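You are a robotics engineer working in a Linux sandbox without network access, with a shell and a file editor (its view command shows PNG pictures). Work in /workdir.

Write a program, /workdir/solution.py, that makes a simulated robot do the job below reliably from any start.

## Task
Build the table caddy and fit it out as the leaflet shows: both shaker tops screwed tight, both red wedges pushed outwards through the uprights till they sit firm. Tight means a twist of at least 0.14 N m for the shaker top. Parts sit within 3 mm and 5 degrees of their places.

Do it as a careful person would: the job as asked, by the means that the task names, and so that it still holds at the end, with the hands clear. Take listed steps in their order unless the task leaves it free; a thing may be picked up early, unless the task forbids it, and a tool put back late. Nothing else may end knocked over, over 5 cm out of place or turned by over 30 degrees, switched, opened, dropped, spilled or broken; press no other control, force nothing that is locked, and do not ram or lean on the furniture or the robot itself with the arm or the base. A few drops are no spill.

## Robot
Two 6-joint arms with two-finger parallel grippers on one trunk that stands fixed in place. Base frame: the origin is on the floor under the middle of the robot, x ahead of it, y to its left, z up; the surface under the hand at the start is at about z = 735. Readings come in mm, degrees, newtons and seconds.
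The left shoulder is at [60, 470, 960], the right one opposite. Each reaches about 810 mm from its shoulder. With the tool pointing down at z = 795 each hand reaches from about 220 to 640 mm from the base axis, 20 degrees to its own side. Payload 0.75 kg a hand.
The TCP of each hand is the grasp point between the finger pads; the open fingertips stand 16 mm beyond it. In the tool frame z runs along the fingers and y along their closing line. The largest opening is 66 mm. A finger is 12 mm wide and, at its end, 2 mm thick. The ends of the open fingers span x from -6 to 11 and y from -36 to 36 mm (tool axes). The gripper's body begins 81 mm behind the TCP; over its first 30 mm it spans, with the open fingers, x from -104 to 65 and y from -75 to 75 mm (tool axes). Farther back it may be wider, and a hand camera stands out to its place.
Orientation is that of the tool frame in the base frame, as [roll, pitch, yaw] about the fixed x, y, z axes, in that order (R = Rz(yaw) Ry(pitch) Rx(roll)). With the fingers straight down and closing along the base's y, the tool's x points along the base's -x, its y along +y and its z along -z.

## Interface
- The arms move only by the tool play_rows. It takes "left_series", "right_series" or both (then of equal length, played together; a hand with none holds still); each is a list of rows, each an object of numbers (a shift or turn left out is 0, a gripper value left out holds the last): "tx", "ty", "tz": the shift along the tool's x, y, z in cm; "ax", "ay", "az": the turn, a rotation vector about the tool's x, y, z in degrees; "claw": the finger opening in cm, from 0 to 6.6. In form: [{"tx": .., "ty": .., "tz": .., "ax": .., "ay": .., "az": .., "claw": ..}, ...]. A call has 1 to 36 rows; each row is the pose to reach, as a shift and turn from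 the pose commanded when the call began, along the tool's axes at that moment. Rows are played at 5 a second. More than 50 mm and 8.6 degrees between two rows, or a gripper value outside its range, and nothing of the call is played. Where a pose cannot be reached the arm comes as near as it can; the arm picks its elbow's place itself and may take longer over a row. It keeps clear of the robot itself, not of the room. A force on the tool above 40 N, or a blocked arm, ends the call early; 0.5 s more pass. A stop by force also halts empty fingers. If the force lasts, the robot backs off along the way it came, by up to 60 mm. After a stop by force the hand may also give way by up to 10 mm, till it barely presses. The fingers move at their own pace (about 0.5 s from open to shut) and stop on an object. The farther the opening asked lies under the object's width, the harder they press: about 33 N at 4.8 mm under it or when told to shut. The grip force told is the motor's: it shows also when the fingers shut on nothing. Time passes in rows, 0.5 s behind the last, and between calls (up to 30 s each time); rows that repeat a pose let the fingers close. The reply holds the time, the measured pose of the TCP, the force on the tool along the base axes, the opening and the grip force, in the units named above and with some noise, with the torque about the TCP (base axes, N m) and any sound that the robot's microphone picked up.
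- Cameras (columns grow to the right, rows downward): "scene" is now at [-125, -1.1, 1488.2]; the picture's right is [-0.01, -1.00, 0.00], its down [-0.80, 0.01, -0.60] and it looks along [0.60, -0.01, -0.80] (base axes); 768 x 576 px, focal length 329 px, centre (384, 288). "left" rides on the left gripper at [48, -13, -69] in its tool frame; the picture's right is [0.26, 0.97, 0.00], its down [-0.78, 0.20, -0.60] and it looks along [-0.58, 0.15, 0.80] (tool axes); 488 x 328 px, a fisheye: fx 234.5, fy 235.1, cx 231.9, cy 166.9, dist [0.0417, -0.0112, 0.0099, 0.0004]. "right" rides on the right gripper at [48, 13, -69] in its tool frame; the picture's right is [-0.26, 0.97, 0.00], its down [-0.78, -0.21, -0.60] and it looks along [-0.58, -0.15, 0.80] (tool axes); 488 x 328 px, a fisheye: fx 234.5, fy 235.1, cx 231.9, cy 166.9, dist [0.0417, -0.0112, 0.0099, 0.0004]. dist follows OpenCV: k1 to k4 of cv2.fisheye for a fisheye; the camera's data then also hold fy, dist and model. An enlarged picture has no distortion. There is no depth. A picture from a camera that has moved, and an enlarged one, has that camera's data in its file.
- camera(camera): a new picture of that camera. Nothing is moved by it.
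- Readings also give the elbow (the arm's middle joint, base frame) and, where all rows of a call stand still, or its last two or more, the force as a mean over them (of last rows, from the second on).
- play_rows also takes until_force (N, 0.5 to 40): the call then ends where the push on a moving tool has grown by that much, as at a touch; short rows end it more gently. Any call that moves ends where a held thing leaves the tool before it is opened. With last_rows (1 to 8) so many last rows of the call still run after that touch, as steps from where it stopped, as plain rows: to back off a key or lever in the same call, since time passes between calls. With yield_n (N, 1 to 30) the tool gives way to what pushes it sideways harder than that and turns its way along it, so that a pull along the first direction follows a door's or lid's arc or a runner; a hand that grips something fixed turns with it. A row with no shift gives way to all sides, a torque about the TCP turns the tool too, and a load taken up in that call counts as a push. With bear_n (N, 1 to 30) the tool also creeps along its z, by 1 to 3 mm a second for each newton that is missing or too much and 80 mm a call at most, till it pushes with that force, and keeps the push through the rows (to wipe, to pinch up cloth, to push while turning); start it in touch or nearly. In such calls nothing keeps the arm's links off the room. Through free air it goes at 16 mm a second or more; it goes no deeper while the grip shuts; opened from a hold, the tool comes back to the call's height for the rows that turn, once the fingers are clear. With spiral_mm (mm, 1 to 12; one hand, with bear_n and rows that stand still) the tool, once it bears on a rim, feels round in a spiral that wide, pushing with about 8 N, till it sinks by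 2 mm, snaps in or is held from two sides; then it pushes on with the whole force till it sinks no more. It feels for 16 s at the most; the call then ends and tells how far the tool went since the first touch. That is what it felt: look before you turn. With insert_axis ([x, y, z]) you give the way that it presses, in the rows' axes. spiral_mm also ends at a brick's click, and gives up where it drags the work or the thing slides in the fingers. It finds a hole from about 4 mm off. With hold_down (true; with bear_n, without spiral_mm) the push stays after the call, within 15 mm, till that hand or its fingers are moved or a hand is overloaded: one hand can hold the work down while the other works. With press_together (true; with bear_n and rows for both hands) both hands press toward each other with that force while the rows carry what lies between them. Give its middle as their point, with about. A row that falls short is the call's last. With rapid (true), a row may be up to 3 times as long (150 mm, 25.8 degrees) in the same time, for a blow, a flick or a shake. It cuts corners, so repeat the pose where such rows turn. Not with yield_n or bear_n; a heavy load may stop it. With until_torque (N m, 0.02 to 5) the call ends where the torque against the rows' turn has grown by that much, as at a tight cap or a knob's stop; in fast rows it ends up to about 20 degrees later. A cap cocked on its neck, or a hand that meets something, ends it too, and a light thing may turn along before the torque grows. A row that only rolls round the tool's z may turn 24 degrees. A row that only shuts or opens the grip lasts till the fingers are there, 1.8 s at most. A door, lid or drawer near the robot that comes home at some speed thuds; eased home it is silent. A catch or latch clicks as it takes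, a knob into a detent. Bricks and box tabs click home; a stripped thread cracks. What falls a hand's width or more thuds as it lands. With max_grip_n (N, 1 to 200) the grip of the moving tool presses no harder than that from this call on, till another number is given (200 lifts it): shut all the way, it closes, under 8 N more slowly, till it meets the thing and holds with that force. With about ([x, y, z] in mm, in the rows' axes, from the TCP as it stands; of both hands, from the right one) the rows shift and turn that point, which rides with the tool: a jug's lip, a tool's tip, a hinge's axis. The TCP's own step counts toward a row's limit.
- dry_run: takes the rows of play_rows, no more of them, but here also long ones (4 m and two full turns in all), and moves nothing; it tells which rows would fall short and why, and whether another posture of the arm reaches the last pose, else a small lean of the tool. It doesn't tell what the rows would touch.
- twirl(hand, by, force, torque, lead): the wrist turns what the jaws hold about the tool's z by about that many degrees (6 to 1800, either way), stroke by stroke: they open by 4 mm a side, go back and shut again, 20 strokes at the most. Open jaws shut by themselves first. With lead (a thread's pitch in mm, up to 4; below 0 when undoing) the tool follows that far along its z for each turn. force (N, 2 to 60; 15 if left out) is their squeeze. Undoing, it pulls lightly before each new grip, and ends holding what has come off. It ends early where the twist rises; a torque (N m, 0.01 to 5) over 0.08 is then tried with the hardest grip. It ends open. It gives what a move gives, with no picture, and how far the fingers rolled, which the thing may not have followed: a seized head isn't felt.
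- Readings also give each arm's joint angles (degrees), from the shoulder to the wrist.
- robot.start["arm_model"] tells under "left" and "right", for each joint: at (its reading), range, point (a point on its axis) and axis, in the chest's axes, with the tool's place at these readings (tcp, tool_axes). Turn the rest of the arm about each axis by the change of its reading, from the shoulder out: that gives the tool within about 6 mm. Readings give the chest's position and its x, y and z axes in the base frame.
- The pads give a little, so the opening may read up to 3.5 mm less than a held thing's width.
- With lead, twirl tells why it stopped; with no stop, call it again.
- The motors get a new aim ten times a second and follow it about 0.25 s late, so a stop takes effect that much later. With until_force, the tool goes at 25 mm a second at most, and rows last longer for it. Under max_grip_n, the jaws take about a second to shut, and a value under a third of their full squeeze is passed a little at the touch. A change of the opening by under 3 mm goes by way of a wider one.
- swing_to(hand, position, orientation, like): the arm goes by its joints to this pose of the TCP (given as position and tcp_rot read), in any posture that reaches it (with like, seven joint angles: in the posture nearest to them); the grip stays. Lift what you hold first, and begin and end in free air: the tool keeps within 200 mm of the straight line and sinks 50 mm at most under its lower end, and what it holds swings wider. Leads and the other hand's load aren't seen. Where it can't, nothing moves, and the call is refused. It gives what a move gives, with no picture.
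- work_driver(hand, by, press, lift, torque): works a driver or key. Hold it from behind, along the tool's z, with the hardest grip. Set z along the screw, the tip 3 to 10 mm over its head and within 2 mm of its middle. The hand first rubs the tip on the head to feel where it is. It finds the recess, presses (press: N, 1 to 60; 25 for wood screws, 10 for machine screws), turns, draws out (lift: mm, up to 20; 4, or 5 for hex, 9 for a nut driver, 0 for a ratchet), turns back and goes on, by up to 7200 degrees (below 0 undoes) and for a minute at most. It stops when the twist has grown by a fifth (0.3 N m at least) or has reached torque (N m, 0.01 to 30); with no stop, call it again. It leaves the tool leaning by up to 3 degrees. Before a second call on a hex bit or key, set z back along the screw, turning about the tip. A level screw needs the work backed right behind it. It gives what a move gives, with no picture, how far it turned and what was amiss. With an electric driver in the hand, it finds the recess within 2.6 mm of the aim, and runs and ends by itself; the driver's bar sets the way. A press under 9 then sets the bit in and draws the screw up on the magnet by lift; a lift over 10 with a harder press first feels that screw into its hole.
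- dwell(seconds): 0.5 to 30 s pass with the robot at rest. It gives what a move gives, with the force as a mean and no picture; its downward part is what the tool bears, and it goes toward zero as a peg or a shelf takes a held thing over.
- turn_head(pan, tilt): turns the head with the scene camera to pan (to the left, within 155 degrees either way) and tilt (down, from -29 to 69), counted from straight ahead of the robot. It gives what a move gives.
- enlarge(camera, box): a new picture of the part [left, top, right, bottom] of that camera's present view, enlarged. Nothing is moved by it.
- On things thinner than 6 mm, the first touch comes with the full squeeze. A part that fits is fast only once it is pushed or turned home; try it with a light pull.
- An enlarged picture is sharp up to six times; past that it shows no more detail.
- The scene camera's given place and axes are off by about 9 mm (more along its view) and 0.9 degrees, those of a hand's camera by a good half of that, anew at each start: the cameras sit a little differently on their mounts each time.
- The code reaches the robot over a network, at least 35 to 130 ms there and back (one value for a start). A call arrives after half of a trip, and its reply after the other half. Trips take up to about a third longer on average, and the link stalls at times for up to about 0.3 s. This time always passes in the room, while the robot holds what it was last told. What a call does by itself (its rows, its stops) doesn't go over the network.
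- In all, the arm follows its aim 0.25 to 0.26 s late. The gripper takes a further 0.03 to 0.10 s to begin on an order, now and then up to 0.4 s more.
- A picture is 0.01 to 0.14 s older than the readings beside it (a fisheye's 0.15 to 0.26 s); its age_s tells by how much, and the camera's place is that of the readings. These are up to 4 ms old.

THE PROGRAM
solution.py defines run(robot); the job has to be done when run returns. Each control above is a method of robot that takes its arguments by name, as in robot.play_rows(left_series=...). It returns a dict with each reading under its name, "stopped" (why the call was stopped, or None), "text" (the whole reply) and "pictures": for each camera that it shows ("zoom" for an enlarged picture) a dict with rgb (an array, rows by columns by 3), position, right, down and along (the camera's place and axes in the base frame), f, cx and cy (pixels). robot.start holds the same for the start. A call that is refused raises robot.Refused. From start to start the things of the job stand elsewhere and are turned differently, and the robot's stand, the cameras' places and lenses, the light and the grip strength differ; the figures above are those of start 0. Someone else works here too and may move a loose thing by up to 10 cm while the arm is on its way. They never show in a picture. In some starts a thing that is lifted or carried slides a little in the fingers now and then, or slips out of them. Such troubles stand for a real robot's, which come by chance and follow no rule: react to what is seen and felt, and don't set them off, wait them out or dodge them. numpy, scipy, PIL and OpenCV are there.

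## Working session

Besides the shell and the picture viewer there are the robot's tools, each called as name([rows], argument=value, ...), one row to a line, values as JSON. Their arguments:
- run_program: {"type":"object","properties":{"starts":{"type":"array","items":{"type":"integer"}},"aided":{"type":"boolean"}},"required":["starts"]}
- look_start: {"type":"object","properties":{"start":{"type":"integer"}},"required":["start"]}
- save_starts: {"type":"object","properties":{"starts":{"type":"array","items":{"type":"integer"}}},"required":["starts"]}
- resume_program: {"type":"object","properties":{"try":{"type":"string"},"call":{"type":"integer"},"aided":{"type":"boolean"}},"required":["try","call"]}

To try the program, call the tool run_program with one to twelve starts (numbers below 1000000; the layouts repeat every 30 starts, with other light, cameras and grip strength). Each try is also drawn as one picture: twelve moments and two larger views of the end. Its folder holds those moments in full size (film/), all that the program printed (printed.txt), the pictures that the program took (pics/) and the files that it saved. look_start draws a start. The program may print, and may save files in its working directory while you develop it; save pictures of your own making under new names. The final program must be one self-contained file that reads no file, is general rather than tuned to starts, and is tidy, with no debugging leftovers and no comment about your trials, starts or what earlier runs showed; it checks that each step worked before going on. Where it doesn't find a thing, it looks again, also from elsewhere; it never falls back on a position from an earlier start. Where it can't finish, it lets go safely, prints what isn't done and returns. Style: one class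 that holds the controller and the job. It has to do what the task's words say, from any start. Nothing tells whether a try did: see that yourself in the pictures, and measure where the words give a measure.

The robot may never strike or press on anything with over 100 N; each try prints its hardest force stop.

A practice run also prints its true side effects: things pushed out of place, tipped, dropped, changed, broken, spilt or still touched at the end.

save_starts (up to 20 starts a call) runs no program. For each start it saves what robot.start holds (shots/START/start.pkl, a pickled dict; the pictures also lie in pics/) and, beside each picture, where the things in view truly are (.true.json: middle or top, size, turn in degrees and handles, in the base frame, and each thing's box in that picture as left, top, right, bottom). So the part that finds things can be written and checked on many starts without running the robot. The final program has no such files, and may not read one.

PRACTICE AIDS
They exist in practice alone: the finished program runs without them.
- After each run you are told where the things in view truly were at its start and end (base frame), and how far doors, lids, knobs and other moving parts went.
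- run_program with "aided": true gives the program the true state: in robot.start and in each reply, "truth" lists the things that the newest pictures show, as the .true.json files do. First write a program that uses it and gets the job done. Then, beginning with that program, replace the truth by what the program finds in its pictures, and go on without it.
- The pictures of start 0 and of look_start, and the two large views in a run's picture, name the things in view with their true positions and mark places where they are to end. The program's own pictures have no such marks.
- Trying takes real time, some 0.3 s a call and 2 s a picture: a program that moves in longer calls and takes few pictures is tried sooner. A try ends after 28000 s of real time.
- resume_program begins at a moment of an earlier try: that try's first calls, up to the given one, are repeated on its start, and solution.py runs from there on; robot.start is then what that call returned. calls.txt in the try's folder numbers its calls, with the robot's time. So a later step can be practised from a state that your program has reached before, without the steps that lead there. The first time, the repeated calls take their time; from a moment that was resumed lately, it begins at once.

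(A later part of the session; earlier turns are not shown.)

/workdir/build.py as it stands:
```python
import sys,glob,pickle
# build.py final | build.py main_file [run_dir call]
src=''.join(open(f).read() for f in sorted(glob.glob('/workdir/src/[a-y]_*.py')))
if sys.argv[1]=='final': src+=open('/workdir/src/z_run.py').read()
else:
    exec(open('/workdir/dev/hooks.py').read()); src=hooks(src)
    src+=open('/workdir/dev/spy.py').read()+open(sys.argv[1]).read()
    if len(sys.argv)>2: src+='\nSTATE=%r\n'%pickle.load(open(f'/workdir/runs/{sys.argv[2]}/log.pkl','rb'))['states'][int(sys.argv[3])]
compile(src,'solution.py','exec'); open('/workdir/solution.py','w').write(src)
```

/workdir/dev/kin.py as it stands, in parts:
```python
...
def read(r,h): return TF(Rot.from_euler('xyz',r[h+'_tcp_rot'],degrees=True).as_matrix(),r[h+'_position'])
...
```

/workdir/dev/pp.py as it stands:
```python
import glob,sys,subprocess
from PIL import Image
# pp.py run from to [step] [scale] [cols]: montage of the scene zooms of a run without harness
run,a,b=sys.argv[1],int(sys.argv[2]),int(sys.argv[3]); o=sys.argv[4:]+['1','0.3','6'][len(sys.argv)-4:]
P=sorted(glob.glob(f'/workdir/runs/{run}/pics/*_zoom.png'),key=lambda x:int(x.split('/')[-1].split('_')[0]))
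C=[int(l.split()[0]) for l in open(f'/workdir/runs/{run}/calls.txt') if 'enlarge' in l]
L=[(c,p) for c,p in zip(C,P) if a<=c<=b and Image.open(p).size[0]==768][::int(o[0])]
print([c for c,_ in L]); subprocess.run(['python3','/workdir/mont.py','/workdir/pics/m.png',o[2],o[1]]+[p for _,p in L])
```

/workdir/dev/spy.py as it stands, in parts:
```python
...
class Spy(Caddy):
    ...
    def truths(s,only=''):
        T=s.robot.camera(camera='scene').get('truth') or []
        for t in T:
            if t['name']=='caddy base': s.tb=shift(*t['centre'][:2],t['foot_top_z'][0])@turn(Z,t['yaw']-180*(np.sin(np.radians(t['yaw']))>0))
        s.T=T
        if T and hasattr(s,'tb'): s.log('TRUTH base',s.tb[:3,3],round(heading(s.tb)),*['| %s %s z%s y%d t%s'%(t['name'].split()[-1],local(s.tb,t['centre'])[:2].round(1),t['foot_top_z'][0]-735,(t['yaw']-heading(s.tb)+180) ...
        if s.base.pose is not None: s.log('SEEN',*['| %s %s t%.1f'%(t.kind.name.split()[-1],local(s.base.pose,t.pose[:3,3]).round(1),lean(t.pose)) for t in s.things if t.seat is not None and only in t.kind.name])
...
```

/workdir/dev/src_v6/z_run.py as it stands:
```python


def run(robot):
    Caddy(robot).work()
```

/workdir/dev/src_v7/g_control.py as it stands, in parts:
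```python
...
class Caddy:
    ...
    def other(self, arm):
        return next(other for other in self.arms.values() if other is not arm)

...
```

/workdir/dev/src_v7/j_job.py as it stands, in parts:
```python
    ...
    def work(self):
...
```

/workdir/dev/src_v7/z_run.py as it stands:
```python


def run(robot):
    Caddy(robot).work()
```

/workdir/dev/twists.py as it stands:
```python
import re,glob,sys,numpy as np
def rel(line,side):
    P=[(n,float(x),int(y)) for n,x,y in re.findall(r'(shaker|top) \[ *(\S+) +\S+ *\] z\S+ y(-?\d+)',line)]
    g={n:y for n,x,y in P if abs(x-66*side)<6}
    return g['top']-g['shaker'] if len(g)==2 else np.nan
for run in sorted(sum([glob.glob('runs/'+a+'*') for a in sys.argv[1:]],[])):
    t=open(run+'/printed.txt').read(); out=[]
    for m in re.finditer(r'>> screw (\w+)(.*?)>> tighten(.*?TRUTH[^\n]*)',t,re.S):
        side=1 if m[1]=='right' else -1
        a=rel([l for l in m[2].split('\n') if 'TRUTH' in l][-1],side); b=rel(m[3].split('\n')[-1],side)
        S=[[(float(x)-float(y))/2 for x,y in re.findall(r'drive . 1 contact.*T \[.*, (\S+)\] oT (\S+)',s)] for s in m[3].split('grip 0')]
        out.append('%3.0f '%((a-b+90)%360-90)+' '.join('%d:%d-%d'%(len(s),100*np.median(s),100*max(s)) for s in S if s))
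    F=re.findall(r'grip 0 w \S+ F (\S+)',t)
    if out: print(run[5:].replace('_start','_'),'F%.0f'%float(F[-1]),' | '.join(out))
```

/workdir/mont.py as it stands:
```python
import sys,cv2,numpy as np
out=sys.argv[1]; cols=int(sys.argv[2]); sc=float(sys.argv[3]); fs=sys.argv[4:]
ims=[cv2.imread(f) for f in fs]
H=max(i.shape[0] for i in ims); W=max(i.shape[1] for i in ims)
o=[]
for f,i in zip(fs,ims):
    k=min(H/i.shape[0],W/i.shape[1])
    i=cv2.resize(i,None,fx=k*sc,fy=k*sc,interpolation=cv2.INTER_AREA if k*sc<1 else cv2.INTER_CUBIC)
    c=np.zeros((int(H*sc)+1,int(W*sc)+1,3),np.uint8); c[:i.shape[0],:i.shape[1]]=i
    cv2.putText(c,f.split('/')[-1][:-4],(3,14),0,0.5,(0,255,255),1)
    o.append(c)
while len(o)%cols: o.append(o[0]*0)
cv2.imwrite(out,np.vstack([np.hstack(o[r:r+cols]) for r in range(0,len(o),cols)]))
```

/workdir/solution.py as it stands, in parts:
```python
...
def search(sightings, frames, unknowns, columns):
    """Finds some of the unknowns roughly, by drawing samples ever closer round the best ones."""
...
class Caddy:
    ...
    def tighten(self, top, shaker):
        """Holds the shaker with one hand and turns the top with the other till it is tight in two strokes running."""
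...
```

```bash
cd /workdir && cat > dev/m12.py <<'E'
def main(s):
    g=Spy.regrip; t=Spy.tighten
    def regrip(s,arm,path):
        if s.other(arm).plan is not None: s.truths('shaker')
        g(s,arm,path)
    Spy.regrip=regrip
    d=Spy.duties
    def duties(s):
        for w,a in d(s):
            if 'bar' in w: return
            yield w,a
    Spy.duties=duties
    s.work()
E
python3 build.py dev/m12.py; cat src/g_control.py
```

```text
# ---------------------------------------------------------------- the job

FRICTION = np.radians([0.13, 0.78, 0.34, 0.09, 0.14, 0.12])
LEVERS = np.array([550, 550, 380, 200, 200, 60])
LIFT = 30
PARKING = {hand: shift(300, 700 * side, 1080) @ DOWN for hand, side in SIDE.items()}
HANDIEST = np.array([340, -20, 0, np.radians(-87)])  # from between the shoulders, where both arms reach
FIXED = np.zeros((6, 0))
IN_HAND = spread([2.5, 0.7, 2.5], [1.5, 3.5, 1.5])
SLIDING = np.array([0.6, 0, 0.6, 0.3, 1, 0.3])
SEAT_PULL = np.array([0.2, 0.2, 0.6, 0.5, 0.5, 0.1])
LEVELS = (0, 16, 54)
FIXES, PATIENCE = 7, 6
SCREW_OPENING, STROKE = 51, 75
TIGHT_TWIST, FULL_TWIST = 0.24, 0.36  # N m as read, well over the 0.14 asked and the joints' friction
FIRM = 1.0  # N on a wedge's head


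def new_arm(hand):
    """Each joint is aimed past its goal by its bias, and by its friction in the way that it last went."""
    return Record(hand=hand, joints=None, width=FULL_OPENING, command=None, plan=None, load=None, grip=None,
                  bias=np.zeros(6), way=np.zeros(6),
                  unknowns=np.zeros(18), covariance=np.eye(18), fixes=[], trim=np.eye(4), mount=None)


def new_thing(kind, place=None):
    """A part, equal only to itself. Built in, it has a step and a seat on the base; screwed or wedged, it is fast."""
    return Record(identity=object(), kind=kind, pose=place, step=None, seat=None, fast=False)


def first_level(thing):
    """The height at which a thing is laid out: the plate is on battens, the uprights are in their rack."""
    return TABLE + 16 * (thing.kind is PLATE) + RACK_SOCKETS[0][2, 3] * (thing.kind is UPRIGHT)


def loose_doubt(thing, mm):
    """The doubt of a part's pose; one that lies flat on the table can only slide and turn."""
    kind = thing.kind
    degrees = np.degrees(0.6 * mm / kind.shape.radius)
    spin = 0 if kind.symmetry > 4 and abs(thing.pose[2, 2]) > 0.9 else degrees
    if any(norm((thing.pose[2] - rest[2] - [0, 0, 0, TABLE]) * [50, 50, 50, 1]) < 2.5 for rest in kind.rests):
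        return spread([mm, mm, 0.2], [0.1, 0.1, spin])
    return spread([mm, mm, mm / 2], [degrees / 2, degrees / 2, spin])


def leaning_doubt(thing, eye, degrees):
    """The doubt of a part that was seen from that eye, but may be nearer or farther and lean by so much."""
    depth = 12 * np.r_[unit(centre_of(thing) - eye), 0, 0, 0]
    return np.c_[spread([2, 2, 0], [degrees, degrees, 0 if thing.kind.symmetry > 4 and lean(thing.pose) < 25 else degrees]), depth]


def centre_of(thing):
    return apply(thing.pose, thing.kind.shape.centre)


def foot_of(thing):
    return apply(thing.pose, thing.kind.shape.corners)[:, 2].min()


def stretch(points):
    """For each arm, how far these points lie beyond the easy reach of an upright tool."""
    return np.array([np.maximum(norm(points + 210 * Z - shoulder(hand)) - 560, 0) for hand in SIDE])


class Caddy:
    """The controller and the job. A step that goes wrong raises RuntimeError and is tried again."""

    def __init__(self, robot):
        self.robot, self.troubles = robot, (RuntimeError, ValueError, robot.Refused)
        self.arms = {hand: new_arm(hand) for hand in SIDE}
        self.table, self.base = new_thing(BENCH, shift(560, 0, TABLE)), new_thing(BASE)
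        self.things, self.missing = [], [self.base, new_thing(RACK)] + [new_thing(step.kind) for step in STEPS]
        self.fixtures, self.reserved, self.station = [(TRUNK, np.eye(4))], [], None
        self.scene, self.lenses, self.grey = None, {}, {}
        self.surveyed = self.base_near = self.inspected = False
        self.attempt, self.head_turns = 1, itertools.cycle([(0, 48), (-12, 52), (10, 44)])
        self.random = np.random.default_rng(0)
        self.note(robot.start)

    # ------------------------------------------------------------ moving

    def note(self, reply):
        """Takes over the readings; the finely read position sharpens the joint angles."""
        self.reply = reply
        for hand, arm in self.arms.items():
            side = SIDE[hand]
            joints = np.radians(np.delete(reply[f"{hand}_joint angles"], 2)) * [-side, 1, 1, -side, 1, -side]
            read = pose(Rotation.from_euler("xyz", reply[f"{hand}_tcp_rot"], degrees=True).as_matrix(),
                        reply[f"{hand}_position"])
            tool, slope = forward(hand, joints)
            weighted = slope.T * np.repeat([1e2, 1e6], 3)
            arm.joints = joints + np.linalg.solve(weighted @ slope + 1e6 * np.eye(6),
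                                                  weighted @ twist_between(tool, read))
            arm.width = reply[f"{hand}_gripper_width"]
            if arm.load is not None:
                arm.load.pose = self.tool(arm) @ arm.grip

    def tool(self, arm, joints=None):
        zeros, foot, flange = calibrated_frames(arm.hand, arm.unknowns)
        return foot @ links(arm.hand, (arm.joints if joints is None else joints) + zeros)[-1] @ flange @ arm.trim

    def solve(self, arm, tools):
        zeros, foot, flange = calibrated_frames(arm.hand, arm.unknowns)
        return backward(arm.hand, inverse(foot) @ tools @ inverse(flange @ arm.trim)) - zeros

    def swing(self, arm, joints):
        """Goes to a posture by an absolute command, from which later rows can be counted."""
        arm.command = forward(arm.hand, joints + droop(arm.hand, joints))[0]
        side = SIDE[arm.hand]
        self.note(self.robot.swing_to(
            hand=arm.hand, position=arm.command[:3, 3].tolist(),
            orientation=Rotation.from_matrix(arm.command[:3, :3]).as_euler("xyz", degrees=True).tolist(),
            like=np.insert(np.degrees(joints) * [-side, 1, 1, -side, 1, -side], 2, 0).tolist()))

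    def take_command(self, arm):
        """After a call that ended early the commanded pose is unknown, so it is set anew."""
        if arm.command is None:
            with suppress(self.robot.Refused):
                self.swing(arm, arm.joints)

    def play(self, arm, commands, opening=None):
        """Plays the commanded poses, one to a row; tells whether all were played in full."""
        for first in range(0, len(commands), 36):
            batch = np.array(commands[first:first + 36])
            rows = [dict(zip(("tx", "ty", "tz", "ax", "ay", "az"),
                             [*(step[:3, 3] / 10).tolist(), *np.degrees(rotation_vector(step)).tolist()]))
                    for step in inverse(arm.command) @ batch]
            if opening is not None:
                rows[0]["claw"] = float(np.clip(opening / 10, 0, 6.6))
            self.note(self.robot.play_rows(**{f"{arm.hand}_series": rows}))
            arm.command = batch[-1]
            if self.reply["stopped"] or "out of reach" in self.reply["text"]:
                arm.command = None
                return False
        return True

    def drive(self, arm, path, opening=None, free=True, forces=(0, 0, 0)):
        """Follows postures, aiming past each for weight and friction. Free moves teach the bias."""
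        self.take_command(arm)
        last, commands = arm.joints, []
        for joints, force in zip(path, np.broadcast_to(forces, (len(path), 3))):
            moving = np.abs(joints - last) * LEVERS > 0.35
            arm.way, last = np.where(moving, np.sign(joints - last), arm.way), np.where(moving, joints, last)
            commands.append(forward(arm.hand, joints + droop(arm.hand, joints, force) + arm.bias + arm.way * FRICTION)[0])
        if self.play(arm, commands + commands[-1:], opening):
            arm.bias += 0.15 * free * np.clip(path[-1] - arm.joints, -0.01, 0.01)
        elif self.reply["stopped"] or gap(self.tool(arm), self.tool(arm, path[-1]))[0] > 12:
            raise RuntimeError(f"the {arm.hand} arm stopped: {self.reply['stopped'] or 'out of reach'}")

    def paced(self, arm, path, stride):
        """Picks rows from a dense path, easing in and out, at most about stride mm apart."""
        tools = self.tool(arm, path)
        steps = np.max([norm(np.diff(tools[:, :3, 3], axis=0)) / stride,
                        norm(rotation_vector(np.linalg.inv(tools[:-1]) @ tools[1:])) / np.radians(6),
                        np.abs(np.diff(path, axis=0)).max(1) / np.radians(8)], axis=0)
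        done = np.r_[0, np.cumsum(steps + 1e-9)]
        count = int(done[-1]) + 4 if done[-1] > 1 else 2
        speeds = np.minimum(np.minimum(np.arange(1, count + 1), np.arange(count, 0, -1)), 4)
        marks = np.cumsum(speeds) / speeds.sum() * done[-1]
        return np.array([np.interp(marks, done, column) for column in path.T]).T

    def line(self, arm, goal):
        start = self.tool(arm)
        twist = twist_between(start, goal)
        path = self.solve(arm, np.array([twisted(start, share * twist) for share in np.linspace(0, 1, 16)]))
        if leeway(path).min() < min(-6, leeway(arm.joints) - 1) or np.abs(np.diff(path, axis=0)).max() > 0.4:
            raise RuntimeError(f"a straight move is out of the {arm.hand} arm's reach")
        return path

    def glide(self, arm, goal, stride=14, opening=None, free=True):
        self.drive(arm, self.paced(arm, self.line(arm, goal), stride), opening, free)

    def settle(self, arm, goal, point=FINGERTIP, within=0.9):
        """Glides to the goal and corrects until the given point of the tool is there."""
        self.glide(arm, goal)
        joints, lead = self.solve(arm, goal), 0
        for _ in range(4):
            if norm((apply(goal, point) - apply(self.tool(arm), point)) * [1, 1, 0.5]) < within:
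                break
            miss = joints - arm.joints
            lead = np.where(miss * arm.way > 0, lead + 0.55 * miss, 0)
            self.drive(arm, [joints + lead] * 2, free=False)

    def set_opening(self, arm, opening):
        for _ in range(2):
            self.take_command(arm)
            if self.play(arm, [arm.command] * 3, opening):
                break

    # ------------------------------------------------------------ keeping clear

    def arm_bodies(self, arm):
        zeros, foot, _ = calibrated_frames(arm.hand, arm.unknowns)
        chain, tool = links(arm.hand, arm.joints + zeros), self.tool(arm)
        return ([(FINGERS[side], tool @ shift(0, side * arm.width / 2, 0)) for side in FINGERS]
                + [(HAND[arm.hand], tool), (FOREARM_SHAPE, foot @ chain[3]), (UPPER_ARM_SHAPE, foot @ chain[1])])

    def bodies(self, *but):
        return self.fixtures + [(thing.kind.shape, thing.pose) for thing in self.things if thing not in but]

    def other(self, arm):
        return next(other for other in self.arms.values() if other is not arm)

    def obstacles(self, arm):
        other = self.other(arm)
        return (self.bodies(arm.load) + [(BENCH.shape, self.table.pose), (JAWS, self.tool(other))]
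                + self.arm_bodies(other)[2:])

    def arm_beads(self, arm, joints, width):
        """Beads of the fingers and of the rest of the arm, for each posture."""
        zeros, foot, _ = calibrated_frames(arm.hand, arm.unknowns)
        fingers, hand = gripper_beads(arm.hand, self.tool(arm, joints), width)
        forearm = carried(foot @ links(arm.hand, joints + zeros)[3], FOREARM_BEADS)
        return fingers, np.concatenate([hand, forearm], 1)

    def room(self, arm, joints, width, limit=50):
        """For each posture, how far the arm and its load stay from everything else."""
        beads = list(self.arm_beads(arm, joints, width))
        if arm.load is not None:
            beads.append(carried(self.tool(arm, joints) @ arm.grip, arm.load.kind.beads))
        room = clearance(np.concatenate(beads, 1), self.obstacles(arm), limit).min(1)
        return np.minimum(room, 3 * trunk_room(arm.hand, joints))

    def way_out(self, arm, joints, width, margin):
        """Small steps from a posture up and away from what is near."""
        steps = [joints]
        while len(steps) < 16:
            twists = self.random.standard_normal((60, 6)) @ spread(7, 3) + [0, 0, 5, 0, 0, 0]
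            tools = np.array([twisted(self.tool(arm, steps[-1]), twist) for twist in twists])
            joints = self.solve(arm, tools)
            room = self.room(arm, joints, width, margin + 14)
            best = np.argmax(room + 0.15 * twists[:, 2] + 0.3 * np.minimum(leeway(joints), 10) - 99 * (leeway(joints) < 0))
            steps.append(joints[best])
            if room[best] > margin + 12:
                break
        return steps[1:]

    def waypoints(self, arm, goal):
        """Postures above the direct way to the goal posture."""
        between = self.tool(arm, np.linspace(arm.joints, goal, 5))
        inward = unit((shoulder(arm.hand) - between[:, :3, 3]) * [1, 1, 0])
        return self.solve(arm, np.array([
            twisted(tool, np.r_[up * Z + back * way, slant * np.cross(Z, way)]) for tool, way in zip(between, inward)
            for up in (0, 45, 100, 160, 230) for back, slant in ((0, 0), (0, 0.3), (70, 0), (150, 0.2))]))

    def route(self, arm, goal, width, margin):
        """A short, dense path to the goal posture that keeps the margin, except near its ends."""
        nodes = np.vstack([*[self.way_out(arm, end, width, margin) for end in (arm.joints, goal)], self.waypoints(arm, goal)])
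        nodes = np.vstack([arm.joints, goal, nodes[leeway(nodes) > 0]])
        room, ends = self.room(arm, nodes[:2], width), self.tool(arm, nodes[:2])[:, :3, 3]

        def free(joints):
            from_ends = norm(self.tool(arm, joints)[:, None, :3, 3] - ends)
            return self.room(arm, joints, width, margin + 1) > np.minimum(margin, (room - 2 + 0.1 * from_ends).min(1))

        nodes = nodes[free(nodes)]
        places = self.tool(arm, nodes)[:, :3, 3]
        lengths = norm(places[:, None] - places) + 60 * np.abs(nodes[:, None] - nodes).max(2)
        queue, paths = [(0.0, 0.0, 0, 0)], {}
        while queue and 1 not in paths:
            _, cost, before, node = heapq.heappop(queue)
            leg = np.linspace(nodes[before], nodes[node], int(lengths[before, node] / 12) + 2)
            if node not in paths and free(leg[::4]).all() and free(leg).all():
                paths[node] = np.vstack([paths[before], leg]) if paths else leg
                for after, length in enumerate(lengths[node] + cost + 30):
                    heapq.heappush(queue, (length + 1.6 * lengths[after, 1], length, node, after))
        return paths.get(1)

    def travel(self, arm, goal, opening=None, margin=24):
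        arm.trim = np.eye(4)
        if leeway(self.solve(arm, goal)) < -5:
            raise RuntimeError(f"the {arm.hand} arm's goal is out of reach")
        for share in (1, 0.8, 0.6, 0.4, 0.3):
            path = self.route(arm, self.solve(arm, goal), max(arm.width, opening or 0), share * margin)
            if path is not None:
                self.drive(arm, self.paced(arm, path, 24 if arm.load is not None else 36), opening)
                return
        raise RuntimeError(f"the {arm.hand} arm finds no free way")

    def park(self, *arms):
        for arm in arms:
            if gap(self.tool(arm), PARKING[arm.hand])[0] > 60:
                self.travel(arm, PARKING[arm.hand])
```

run_program(starts=[129,151,161], aided=true)

```text
start 129: the program ran to its end; ended at 1343 s after 816 calls; force stops 0; side effects: none; picture: runs/042_start129/film.png
truly, at the start (base frame, mm): caddy base middle [522.0, -65.0, 743.0], turned 87.0 degrees; pierced plate middle [515.0, 250.0, 755.0], turned -90.0 degrees; handle bar middle [323.0, -82.0, 742.0], turned -77.0 degrees; dark upright middle [570.0, -260.0, 852.0], turned -90.0 degrees; red wedge middle [663.0, -374.0, 743.0], turned 111.0 degrees; lacquered holder middle [348.0, 237.0, 794.0], turned 153.0 degrees; spice shaker middle [499.0, -239.0, 772.0], turned 165.0 degrees; dark upright middle [570.0, -340.0, 852.0], turned -90.0 degrees; red wedge middle [399.0, -273.0, 743.0], turned 113.0 degrees; lacquered holder middle [343.0, 397.0, 794.0], turned 44.0 degrees; spice shaker middle [547.0, -488.0, 772.0], turned 100.0 degrees; toothpick pot middle [301.0, -391.0, 766.0], turned 167.0 degrees; shaker top middle [376.0, -358.0, 743.0], turned -106.0 degrees; shaker top middle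 [330.0, -524.0, 743.0], turned 79.0 degrees
truly, at the end (base frame, mm): caddy base middle [416.0, -22.0, 743.0], turned 95.0 degrees; pierced plate middle [416.0, -21.0, 785.0], turned -85.0 degrees; handle bar middle [583.0, -598.0, 742.0], turned 14.0 degrees; dark upright middle [425.0, -129.0, 850.0], turned -85.0 degrees; red wedge middle [663.0, -374.0, 743.0], turned 111.0 degrees; lacquered holder middle [469.0, 29.0, 810.0], turned -176.0 degrees; spice shaker middle [367.0, -91.0, 788.0], turned 137.0 degrees; dark upright middle [407.0, 86.0, 850.0], turned -85.0 degrees; red wedge middle [399.0, -273.0, 743.0], turned 113.0 degrees; lacquered holder middle [476.0, -62.0, 810.0], turned -86.0 degrees; spice shaker middle [354.0, 41.0, 788.0], turned -140.0 degrees; toothpick pot middle [360.0, -25.0, 782.0], turned 51.0 degrees; shaker top middle [354.0, 41.0, 823.0], turned 164.0 degrees; shaker top middle [367.0, -91.0, 823.0], turned -116.0 degrees
                                                                                                                                                                                                                                                                                                                                                                                                                                                                                                                                                                                                                                                                                                                                                                                                                                                                                                                                                                                                                                                                                                                                                                                                                                                                                                                                                                                                                                                                      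                                                                                                                                                                                                                                                                                                                                                                                                                                                                                                                                                                                                                                                                                                                                                                           
EVENTS 87 play_rows stopped in row 8 (right hand): the held thing l ; 87 the right arm stopped: stopped in row 8 (right hand): the ; 350 LOST wedge ; 646 the shaker top is not where it was ['pick', 'take_hold',
END ok up0.6 up0.7 pl1.0 ho0.3 ho1.2 po1.9 sh2.2 sh1.9 to2.2 to2.0 ba627.9/81 we-349.1(404.2)/18 we+148.1(251.9)/162 wall 1269

start 151: the program ran to its end; ended at 1415 s after 860 calls; force stops 0; side effects: none; picture: runs/042_start151/film.png
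truly, at the start (base frame, mm): caddy base middle [491.0, 106.0, 743.0], turned -99.0 degrees; pierced plate middle [515.0, 400.0, 755.0], turned -90.0 degrees; handle bar middle [335.0, 100.0, 742.0], turned -90.0 degrees; dark upright middle [570.0, -110.0, 852.0], turned -90.0 degrees; red wedge middle [290.0, -290.0, 743.0], turned 44.0 degrees; lacquered holder middle [311.0, 373.0, 794.0], turned -163.0 degrees; spice shaker middle [385.0, -177.0, 772.0], turned 52.0 degrees; dark upright middle [570.0, -190.0, 852.0], turned -90.0 degrees; red wedge middle [496.0, -94.0, 743.0], turned 96.0 degrees; lacquered holder middle [335.0, 535.0, 794.0], turned -79.0 degrees; spice shaker middle [513.0, -313.0, 772.0], turned 61.0 degrees; toothpick pot middle [491.0, -234.0, 766.0], turned -168.0 degrees; shaker top middle [266.0, 89.0, 743.0], turned -56.0 degrees; shaker top middle [499.0, -167.0, 743.0], turned -121.0 degrees
truly, at the end (base frame, mm): caddy base middle [406.0, -19.0, 743.0], turned -86.0 degrees; pierced plate middle [407.0, -18.0, 785.0], turned -86.0 degrees; handle bar middle [474.0, 651.0, 742.0], turned 164.0 degrees; dark upright middle [414.0, -127.0, 850.0], turned -86.0 degrees; red wedge middle [290.0, -290.0, 743.0], turned 44.0 degrees; lacquered holder middle [466.0, -60.0, 810.0], turned 5.0 degrees; spice shaker middle [346.0, 44.0, 788.0], turned 60.0 degrees; dark upright middle [398.0, 89.0, 850.0], turned -86.0 degrees; red wedge middle [575.0, -422.0, 743.0], turned 151.0 degrees; lacquered holder middle [459.0, 32.0, 810.0], turned 5.0 degrees; spice shaker middle [357.0, -88.0, 788.0], turned 144.0 degrees; toothpick pot middle [351.0, -22.0, 782.0], turned 163.0 degrees; shaker top middle [346.0, 44.0, 823.0], turned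 -67.0 degrees; shaker top middle [357.0, -88.0, 823.0], turned 131.0 degrees
                                                                                                                                                                                                                                                                                                                                                                                                                                                                                                                                                                                                                                                                                                                                                                                                                                                                                                                                                                                                                                                                                                                                                                                                                                                                                                                                                                                                                                                                                                                                                                                                                                                                                                                                                                                                                                                                                                                                                                                                                                                                                                                                                                                                                                                                                                                                                                                                
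EVENTS 147 the shaker top is not where it was ['make_room', 'clear_
END ok up0.5 up0.5 pl1.4 ho1.3 ho0.9 po1.3 sh1.2 sh2.4 to1.2 to2.4 ba698.7/70 we-362.7(435.6)/50 we+161.7(290.3)/130 wall 1312

start 161: the program ran to its end; ended at 1469 s after 931 calls; force stops 0; side effects: none; picture: runs/042_start161/film.png
truly, at the start (base frame, mm): caddy base middle [572.0, -17.0, 743.0], turned -101.0 degrees; pierced plate middle [565.0, 300.0, 755.0], turned -90.0 degrees; handle bar middle [373.0, -8.0, 742.0], turned -87.0 degrees; dark upright middle [620.0, -210.0, 852.0], turned -90.0 degrees; red wedge middle [456.0, -253.0, 743.0], turned 170.0 degrees; lacquered holder middle [395.0, 202.0, 794.0], turned -62.0 degrees; spice shaker middle [460.0, -313.0, 772.0], turned -48.0 degrees; dark upright middle [620.0, -290.0, 852.0], turned -90.0 degrees; red wedge middle [531.0, -424.0, 743.0], turned -61.0 degrees; lacquered holder middle [388.0, 388.0, 794.0], turned -154.0 degrees; spice shaker middle [407.0, -197.0, 772.0], turned 100.0 degrees; toothpick pot middle [539.0, -266.0, 766.0], turned 166.0 degrees; shaker top middle [432.0, -521.0, 743.0], turned -110.0 degrees; shaker top middle [370.0, -268.0, 743.0], turned 169.0 degrees
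truly, at the end (base frame, mm): caddy base middle [410.0, -17.0, 743.0], turned -91.0 degrees; pierced plate middle [410.0, -17.0, 785.0], turned -90.0 degrees; handle bar middle [597.0, -514.0, 742.0], turned 39.0 degrees; dark upright middle [409.0, -125.0, 850.0], turned -91.0 degrees; red wedge middle [456.0, -253.0, 743.0], turned 170.0 degrees; lacquered holder middle [468.0, 28.0, 810.0], turned 89.0 degrees; spice shaker middle [353.0, -84.0, 788.0], turned -38.0 degrees; dark upright middle [411.0, 91.0, 850.0], turned -91.0 degrees; red wedge middle [531.0, -424.0, 743.0], turned -61.0 degrees; lacquered holder middle [466.0, -64.0, 810.0], turned -1.0 degrees; spice shaker middle [354.0, 49.0, 788.0], turned 5.0 degrees; toothpick pot middle [354.0, -17.0, 782.0], turned -149.0 degrees; shaker top middle [353.0, -84.0, 823.0], turned 73.0 degrees; shaker top middle [354.0, 49.0, 823.0], turned -9.0 degrees
                                                                                                                                                                                                                                                                                                                                                                                                                                                                                                                                                                                                                                                                                                                                                                                                                                                                                                                                                                                                                                                                                                                                                                                                                                                                                                                                                                                                                                                                                                                         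                                                                                                                                                                                                                                                                                                                                                                                                                                                                                                                                                                                                                                                                                                                                                                                                                                                                                                                                    
EVENTS 
END ok up0.9 up0.9 pl0.0 ho0.2 ho0.2 po1.0 sh1.5 sh2.0 to1.5 to2.0 ba562.6/50 we-335.7(393.9)/81 we+134.7(246.3)/99 wall 1507
```

```bash
cd /workdir && python3 build.py final && cmp solution.py dev/final_v7.py && python3 dev/twists.py 042 && python3 - <<'E'
import re,numpy as np
for s in (129,151,161):
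    t=open(f'/workdir/runs/042_start{s}/printed.txt').read()
    for m in re.finditer(r'>> screw (\w+)(.*?)\[(\d+) \d+s\] >> tighten(.*?height.*?TRUTH[^\n]*)',t,re.S):
        side=1 if m[1]=='right' else -1
        print('==',s,m[1],'call',m[3])
        def y(l): return [(n,int(a),float(b)) for n,x,a,b in re.findall(r'(shaker|top) \[ *(\S+) +\S+ *\] z\S+ y(-?\d+) t(\S+)',l) if abs(float(x)-66*side)<6]
        print('  ',y([l for l in m[2].split('\n') if 'TRUTH' in l][-1]))
        cur=[]
        for l in m[4].split('\n'):
            k=re.search(r'drive (.) 1 contact.*T \[.*, (\S+)\] oT (\S+)',l)
            if k: cur.append('%d/%d'%(100*float(k[2]),100*float(k[3])))
            if 'grip 0' in l: print('  ',l.split(']')[1])
            if 'TRUTH' in l: print('  ',' '.join(cur),y(l)); cur=[]
E
```

```text
042_129 F24   6 10:14-19 |   9 6:26-42
042_151 F21  16 10:22-37 |  12 10:22-28
042_161 F22  19 10:23-32 |  -1 10:18-39 |   6 10:13-20
== 129 left call 579
   [('shaker', -44, 0.0), ('top', -94, 0.0)]
      grip 0 w 40.8 F 23.8
      grip 0 w 41.3 F 23.6
   10/0 9/2 13/1 23/-6 24/-15 25/-11 21/-11 20/-9 11/-7 20/-10 [('shaker', -51, 0.0), ('top', -107, 0.0)]
      grip 0 w 40.5 F 24.1
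   43/-20 39/-25 56/-34 [('shaker', -54, 7.0), ('top', -110, 7.0)]
      grip 0 w 40.5 F 24.4
   48/-31 [('shaker', -54, 0.0), ('top', -110, 0.0)]
== 129 right call 759
   [('shaker', -139, 0.0), ('top', -15, 0.0)]
      grip 0 w 40.5 F 23.8
      grip 0 w 40.5 F 23.6
   17/-12 20/-17 24/-23 31/-26 37/-32 49/-36 [('shaker', -138, 1.0), ('top', -23, 1.0)]
      grip 0 w 41.0 F 24.0
   5/-2 1/1 12/-5 27/-21 37/-28 33/-27 32/-24 34/-24 30/-24 50/-38 [('shaker', -138, 0.0), ('top', -31, 0.0)]
== 151 left call 644
   [('shaker', 147, 0.0), ('top', 41, 0.0)]
      grip 0 w 40.6 F 21.6
      grip 0 w 41.2 F 20.7
   19/-7 20/-12 20/-11 25/-17 22/-15 24/-22 28/-21 32/-22 39/-31 40/-34 [('shaker', 146, 1.0), ('top', 24, 1.0)]
      grip 0 w 41.5 F 21.6
   23/-14 19/-15 12/-7 8/-3 12/-2 31/-13 28/-18 33/-28 28/-21 36/-26 [('shaker', 146, 0.0), ('top', 19, 0.0)]
== 151 right call 802
   [('shaker', -122, 0.0), ('top', -115, 0.0)]
      grip 0 w 40.6 F 20.6
      grip 0 w 41.5 F 20.7
   7/2 14/-15 16/-20 18/-18 23/-22 23/-26 24/-22 28/-27 27/-26 30/-24 [('shaker', -129, 1.0), ('top', -134, 1.0)]
      grip 0 w 40.9 F 20.7
   9/-9 20/-14 28/-14 30/-15 30/-20 31/-20 30/-18 43/-28 46/-28 [('shaker', -130, 0.0), ('top', -143, 0.0)]
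== 161 left call 542
   [('shaker', -117, 0.0), ('top', -109, 0.0)]
      grip 0 w 40.0 F 21.9
      grip 0 w 41.0 F 22.3
   21/-11 22/-17 26/-15 24/-16 28/-18 30/-21 28/-21 35/-22 37/-27 32/-24 [('shaker', -117, 0.0), ('top', -128, 0.0)]
      grip 0 w 41.7 F 22.0
   24/-13 15/-11 9/-2 9/-3 6/-3 24/-16 27/-11 28/-18 33/-21 39/-27 [('shaker', -117, 1.0), ('top', -131, 1.0)]
      grip 0 w 41.7 F 22.1
   34/-16 33/-16 21/-11 2/0 9/0 14/-5 15/-6 28/-15 28/-11 32/-22 [('shaker', -117, 1.0), ('top', -131, 1.0)]
      grip 0 w 41.7 F 21.3
   20/-20 22/-16 16/-10 14/-6 6/-3 7/-3 20/-13 27/-19 36/-21 36/-25 [('shaker', -117, 1.0), ('top', -131, 1.0)]
      grip 0 w 41.7 F 21.7
   23/-12 30/-16 22/-13 12/-7 6/-3 7/-1 23/-10 23/-11 31/-21 36/-24 [('shaker', -117, 1.0), ('top', -131, 1.0)]
      grip 0 w 41.7 F 22.1
   28/-16 28/-15 16/-10 5/0 13/-2 13/-6 21/-13 27/-18 21/-23 34/-21 [('shaker', -117, 1.0), ('top', -131, 1.0)]
      grip 0 w 41.7 F 21.6
   28/-17 28/-9 10/-8 15/-10 7/-2 18/1 27/-10 27/-17 28/-19 37/-22 [('shaker', -117, 1.0), ('top', -131, 1.0)]
      grip 0 w 41.7 F 21.7
   33/-21 28/-13 16/-6 8/-4 10/-1 15/-5 25/-14 30/-18 37/-20 35/-23 [('shaker', -116, 0.0), ('top', -130, 0.0)]
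== 161 left call 705
   [('shaker', 96, 0.0), ('top', 82, 0.0)]
      grip 0 w 39.8 F 22.5
      grip 0 w 41.7 F 22.4
   27/-15 26/-15 5/-6 10/-4 10/-2 19/-6 17/-15 38/-26 37/-26 46/-33 [('shaker', 94, 1.0), ('top', 81, 1.0)]
      grip 0 w 41.7 F 21.6
   30/-14 16/-10 16/-8 6/-2 6/-2 17/-6 32/-14 31/-17 28/-19 43/-30 [('shaker', 95, 0.0), ('top', 81, 0.0)]
== 161 right call 863
   [('shaker', 52, 0.0), ('top', -179, 0.0)]
      grip 0 w 40.1 F 22.0
      grip 0 w 41.7 F 22.1
   16/-12 20/-10 21/-13 14/-5 12/-8 8/-1 9/-2 18/-8 25/-13 24/-16 [('shaker', 53, 0.0), ('top', 176, 1.0)]
      grip 0 w 41.5 F 22.0
   28/-18 28/-20 28/-16 28/-21 38/-19 31/-17 35/-22 32/-21 28/-17 22/-17 [('shaker', 53, 1.0), ('top', 165, 1.0)]
      grip 0 w 40.5 F 22.2
   28/-22 39/-20 44/-37 [('shaker', 53, 0.0), ('top', 164, 0.0)]
```

```bash
cd /workdir; for s in 165 166 169; do echo $s; awk '{print $4}' runs/041_start$s/calls.txt | uniq -c | awk '{n+=$1; if (($2=="enlarge" && $1>=5) || $2=="swing_to" || $1>=20) printf "%d:%s%s ", n, $1, substr($2,1,1)}'; echo; done; python3 dev/pp.py 041_start169 790 1000 3 0.28 7
```

```text
165
4:2s 27:21e 92:1s 103:8e 128:5e 147:5e 182:5e 213:5e 281:5e 321:5e 355:5e 392:5e 430:5e 468:5e 578:75p 639:46p 644:5e 726:52p 788:44p 793:5e 825:5e 872:5e 937:12e 
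166
4:2s 28:22e 85:10e 110:5e 130:5e 162:5e 194:5e 285:5e 299:1s 315:13e 349:5e 389:5e 425:5e 466:5e 483:15e 523:5e 627:69p 679:37p 684:5e 788:66p 833:32p 838:5e 873:5e 929:5e 987:12e 
169
4:2s 27:21e 98:5e 120:5e 145:5e 162:5e 201:5e 234:5e 304:5e 342:5e 383:5e 424:5e 464:5e 499:5e 603:68p 650:29p 655:5e 756:71p 806:35p 811:5e 850:5e 913:13e 966:5e 1029:12e 1061:12e 
[807, 811, 825, 842, 849, 860, 871, 889, 901, 904, 907, 910, 913, 928, 941, 962, 966, 979, 994]
```

View /workdir/pics/m.png

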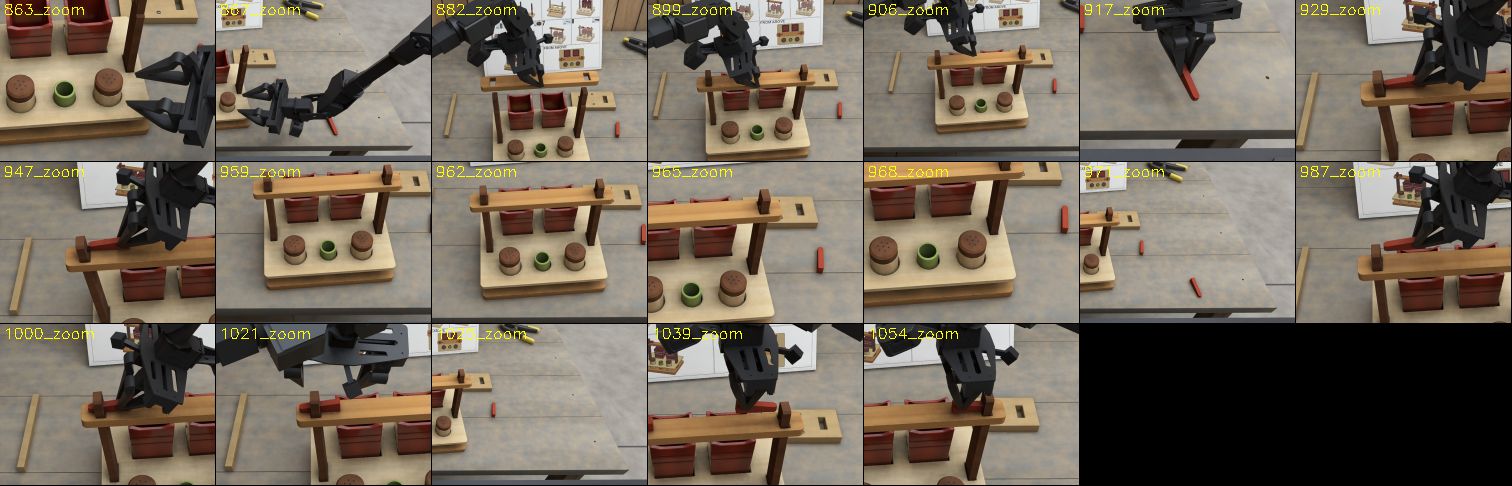

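```bash
cd /workdir && python3 dev/pp.py 041_start165 80 112 2 0.28 7; cp pics/m.png /tmp/a.png; python3 dev/pp.py 041_start166 286 325 3 0.28 7; cp pics/m.png /tmp/b.png;  python3 dev/pp.py 041_start166 460 492 3 0.28 7; python3 -c "
import cv2,numpy as np
cv2.imwrite('pics/m.png',np.vstack([cv2.imread(f) for f in ('/tmp/a.png','/tmp/b.png','pics/m.png')]))"
```

```text
[89, 97, 99, 101, 103]
[288, 304, 307, 310, 313, 317]
[462, 466, 471, 474, 477, 480, 483]
```

View /workdir/pics/m.png

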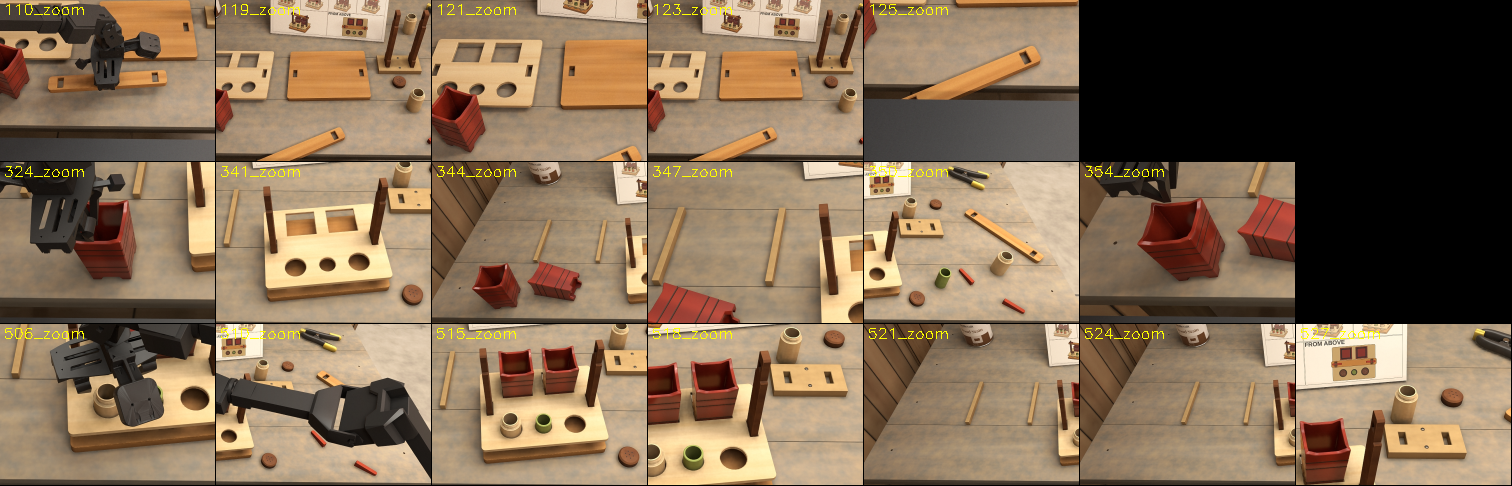

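```bash
cd /workdir && awk -F'[][ ]' '$2>=76 && $2<=100' runs/042_start129/printed.txt | cut -c1-260; grep -n "BAR" src/*.py | head -30
```

```text
[76 171s] measure ['r'] m0.92 n1373 s1.2 0.5s tool [-0.4  0.1  0.3  0.1 -0.1 -0. ]
[77 179s] >> place_base
[80 179s] measure ['s', 's', 's'] m0.98 n240 s0.5 0.0s  | holder m0.98 n240 [ 0.   0.  -0.   0.  -0.  -0.1]
[80 179s] measure ['s', 's', 's'] m0.99 n564 s0.6 0.0s  | holder m0.99 n564 [-0.  0. -0.  0.  0.  0.]
[80 179s] measure ['s', 's', 's'] m0.90 n1577 s0.2 0.2s  | pierced plate m0.90 n1577 [ 0. -0. -0.  0.  0.  0.]
[80 179s] measure ['s', 's', 's'] m0.96 n567 s0.1 0.1s  | base m0.96 n567 [ 0.  -0.1  0.   0.   0.   0. ]
[80 179s] measure ['s', 's', 's'] m0.97 n172 s0.2 0.0s  | shaker m0.97 n172 [ 0.1 -0.   0.  -0.   0.   0. ]
[80 179s] measure ['s', 's', 's'] m0.91 n347 s0.1 0.0s  | shaker m0.91 n347 [ 0.  -0.1  0.  -0.   0.   0. ]
[80 179s] measure ['s', 's', 's'] m1.00 n144 s0.2 0.0s  | toothpick pot m1.00 n144 [ 0.  -0.1 -0.   0.   0.   0. ]
[80 179s] measure ['s', 's', 's'] m0.95 n457 s0.2 0.0s  | handle bar m0.95 n457 [ 0.1 -0.1 -0.   0.  -0.   0. ]
[80 179s] measure ['s', 's', 's'] m0.92 n429 s0.6 0.0s  | upright m0.92 n429 [ 0.1 -0.1 -0.  -0.   0.  -0.2]
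[80 179s] measure ['s', 's', 's'] m0.97 n343 s0.5 0.0s  | upright m0.97 n343 [ 0.2 -0.2 -0.  -0.  -0.  -0.1]
[80 179s] measure ['s', 's', 's'] m0.95 n108 s0.1 0.0s  | shaker top m0.95 n108 [ 0.  -0.1 -0.  -0.  -0.  -0. ]
[80 179s] measure ['s', 's', 's'] m0.94 n115 s0.1 0.0s  | shaker top m0.94 n115 [ 0. -0.  0. -0. -0.  0.]
[80 179s] measure ['s', 's', 's'] m0.99 n209 s0.3 0.0s  | wedge m0.99 n209 [ 0. -0. -0.  0. -0.  0.]
[80 179s] measure ['s', 's', 's'] m1.00 n50 s0.2 0.0s  | wedge m1.00 n50 [ 0.1 -0.1 -0.  -0.  -0.   0.1]
[80 179s] >> set_aside handle bar
[80 179s] >> pick handle bar
[83 189s] measure ['s', 'r'] m0.96 n397 s0.8 0.5s tool [-0.3  0.3  0.1  0.   0.  -0. ] | handle bar m0.96 n397 [ 0.  0. -0. -0. -0. -0.]
[85 194s]   drive r 6 contact err [-0.2 -0.4 -0.6 -0.4  0.2  0.2] dq [ 0.03  0.25 -0.36 -0.11  0.58 -0.08] F [-3.2, -4.7, 2.1] T [-0.11, 0.12, -0.03] w 54.0
[86 195s]   grip 0 w 35.4 F 23.8
[87 197s] !! play_rows stopped in row 8 (right hand): the held thing left the tool; the commanded pose is now the measured one | right joints allow a turn about the tool's z of: [220.0, -120.0] stopped in row 8 (right hand): the held thing left the tool; the c
[87 197s] >> recover
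[87 197s] !! the right arm stopped: stopped in row 8 (right hand): the held thing left the tool; the commanded pose is now the measured one ['make_room', 'clear_away', 'set_aside', 'pick', 'glide', 'drive', 'drive']
[88 197s] TRUTH base [522. -65. 735.] -93
[88 197s] SEEN
[88 197s] >> release right
[92 209s] >> place_base
[95 209s] measure ['s', 's', 's'] m0.98 n240 s0.5 0.1s  | holder m0.98 n240 [ 0.  0. -0.  0. -0. -0.]
[95 209s] measure ['s', 's', 's'] m0.99 n564 s0.6 0.1s  | holder m0.99 n564 [-0.  0. -0.  0.  0.  0.]
[95 209s] measure ['s', 's', 's'] m0.90 n1577 s0.2 0.2s  | pierced plate m0.90 n1577 [ 0. -0. -0.  0.  0.  0.]
[95 209s] measure ['s', 's', 's'] m0.95 n567 s0.1 0.1s  | base m0.95 n567 [ 0.  -0.1  0.   0.   0.   0. ]
[95 209s] measure ['s', 's', 's'] m0.97 n172 s0.2 0.0s  | shaker m0.97 n172 [ 0.1 -0.   0.  -0.   0.  -0. ]
[95 209s] measure ['s', 's', 's'] m0.91 n347 s0.2 0.0s  | shaker m0.91 n347 [ 0.  -0.1  0.  -0.   0.  -0. ]
[95 209s] measure ['s', 's', 's'] m1.00 n144 s0.2 0.0s  | toothpick pot m1.00 n144 [ 0.  -0.1 -0.   0.   0.   0. ]
[95 209s] measure ['s', 's', 's'] m0.17 n465 s3.3 0.1s  | handle bar m0.17 n465 [-2.3  1.7 -0.5 -0.   0.  -0.3]
[96 209s] measure ['s'] m0.84 n286 s7.2 0.4s  | handle bar m0.84 n286 [-9.7 -0.2 -9.2 -0.1  0.8 -0.1]
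[96 209s] measure ['s', 's', 's'] m0.92 n429 s0.6 0.1s  | upright m0.92 n429 [ 0.1 -0.1 -0.  -0.   0.  -0.2]
[96 209s] measure ['s', 's', 's'] m0.97 n343 s0.5 0.1s  | upright m0.97 n343 [ 0.2 -0.2 -0.  -0.  -0.  -0.1]
[96 209s] measure ['s', 's', 's'] m0.95 n108 s0.1 0.1s  | shaker top m0.95 n108 [ 0.  -0.1 -0.  -0.  -0.  -0. ]
[96 209s] measure ['s', 's', 's'] m0.94 n115 s0.1 0.0s  | shaker top m0.94 n115 [ 0. -0.  0. -0. -0. -0.]
[96 209s] measure ['s', 's', 's'] m0.99 n209 s0.3 0.1s  | wedge m0.99 n209 [ 0. -0. -0.  0. -0.  0.]
[96 209s] measure ['s', 's', 's'] m1.00 n50 s0.2 0.0s  | wedge m1.00 n50 [ 0.1 -0.1 -0.  -0.  -0.   0.1]
[96 209s] >> drag
[99 220s] measure ['s', 'l'] m0.96 n509 s1.2 0.5s tool [-0.1  0.3  0.4 -0.1  0.   0. ] | base m0.96 n509 [ 0.  -0.1 -0.1  0.  -0.  -0. ]
EVENTS 87 play_rows stopped in row 8 (right hand): the held thing l ; 87 the right arm stopped: stopped in row 8 (right hand): the ; 350 LOST wedge ; 646 the shaker top is not where it was ['pick', 'take_hold',
src/e_parts.py:52:BAR = new_kind("handle bar", slotted_shape(270, 36, 14, (13.15, 25), 1.47), [(0.21, 0.37), (0.09, 0.13)], [Z, Y], 2,
src/e_parts.py:101:         *new_steps(BAR, 0, 0, 186, UPRIGHT, [43]),
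src/h_see.py:206:        self.gather(views, (HOLDER, PLATE, BASE, SHAKER, POT, BAR, RACK))
src/h_see.py:215:        self.gather(views, (HOLDER, SHAKER, POT, BAR, TOP, WEDGE))
src/j_job.py:29:                      if other.kind not in (BAR, WEDGE) and norm(other.seat[:2, 3] - step.seat[:2, 3]) > 1]
src/j_job.py:93:            if not self.find(thing, self.overview()) and thing.kind in (BASE, PLATE, HOLDER, BAR):
```

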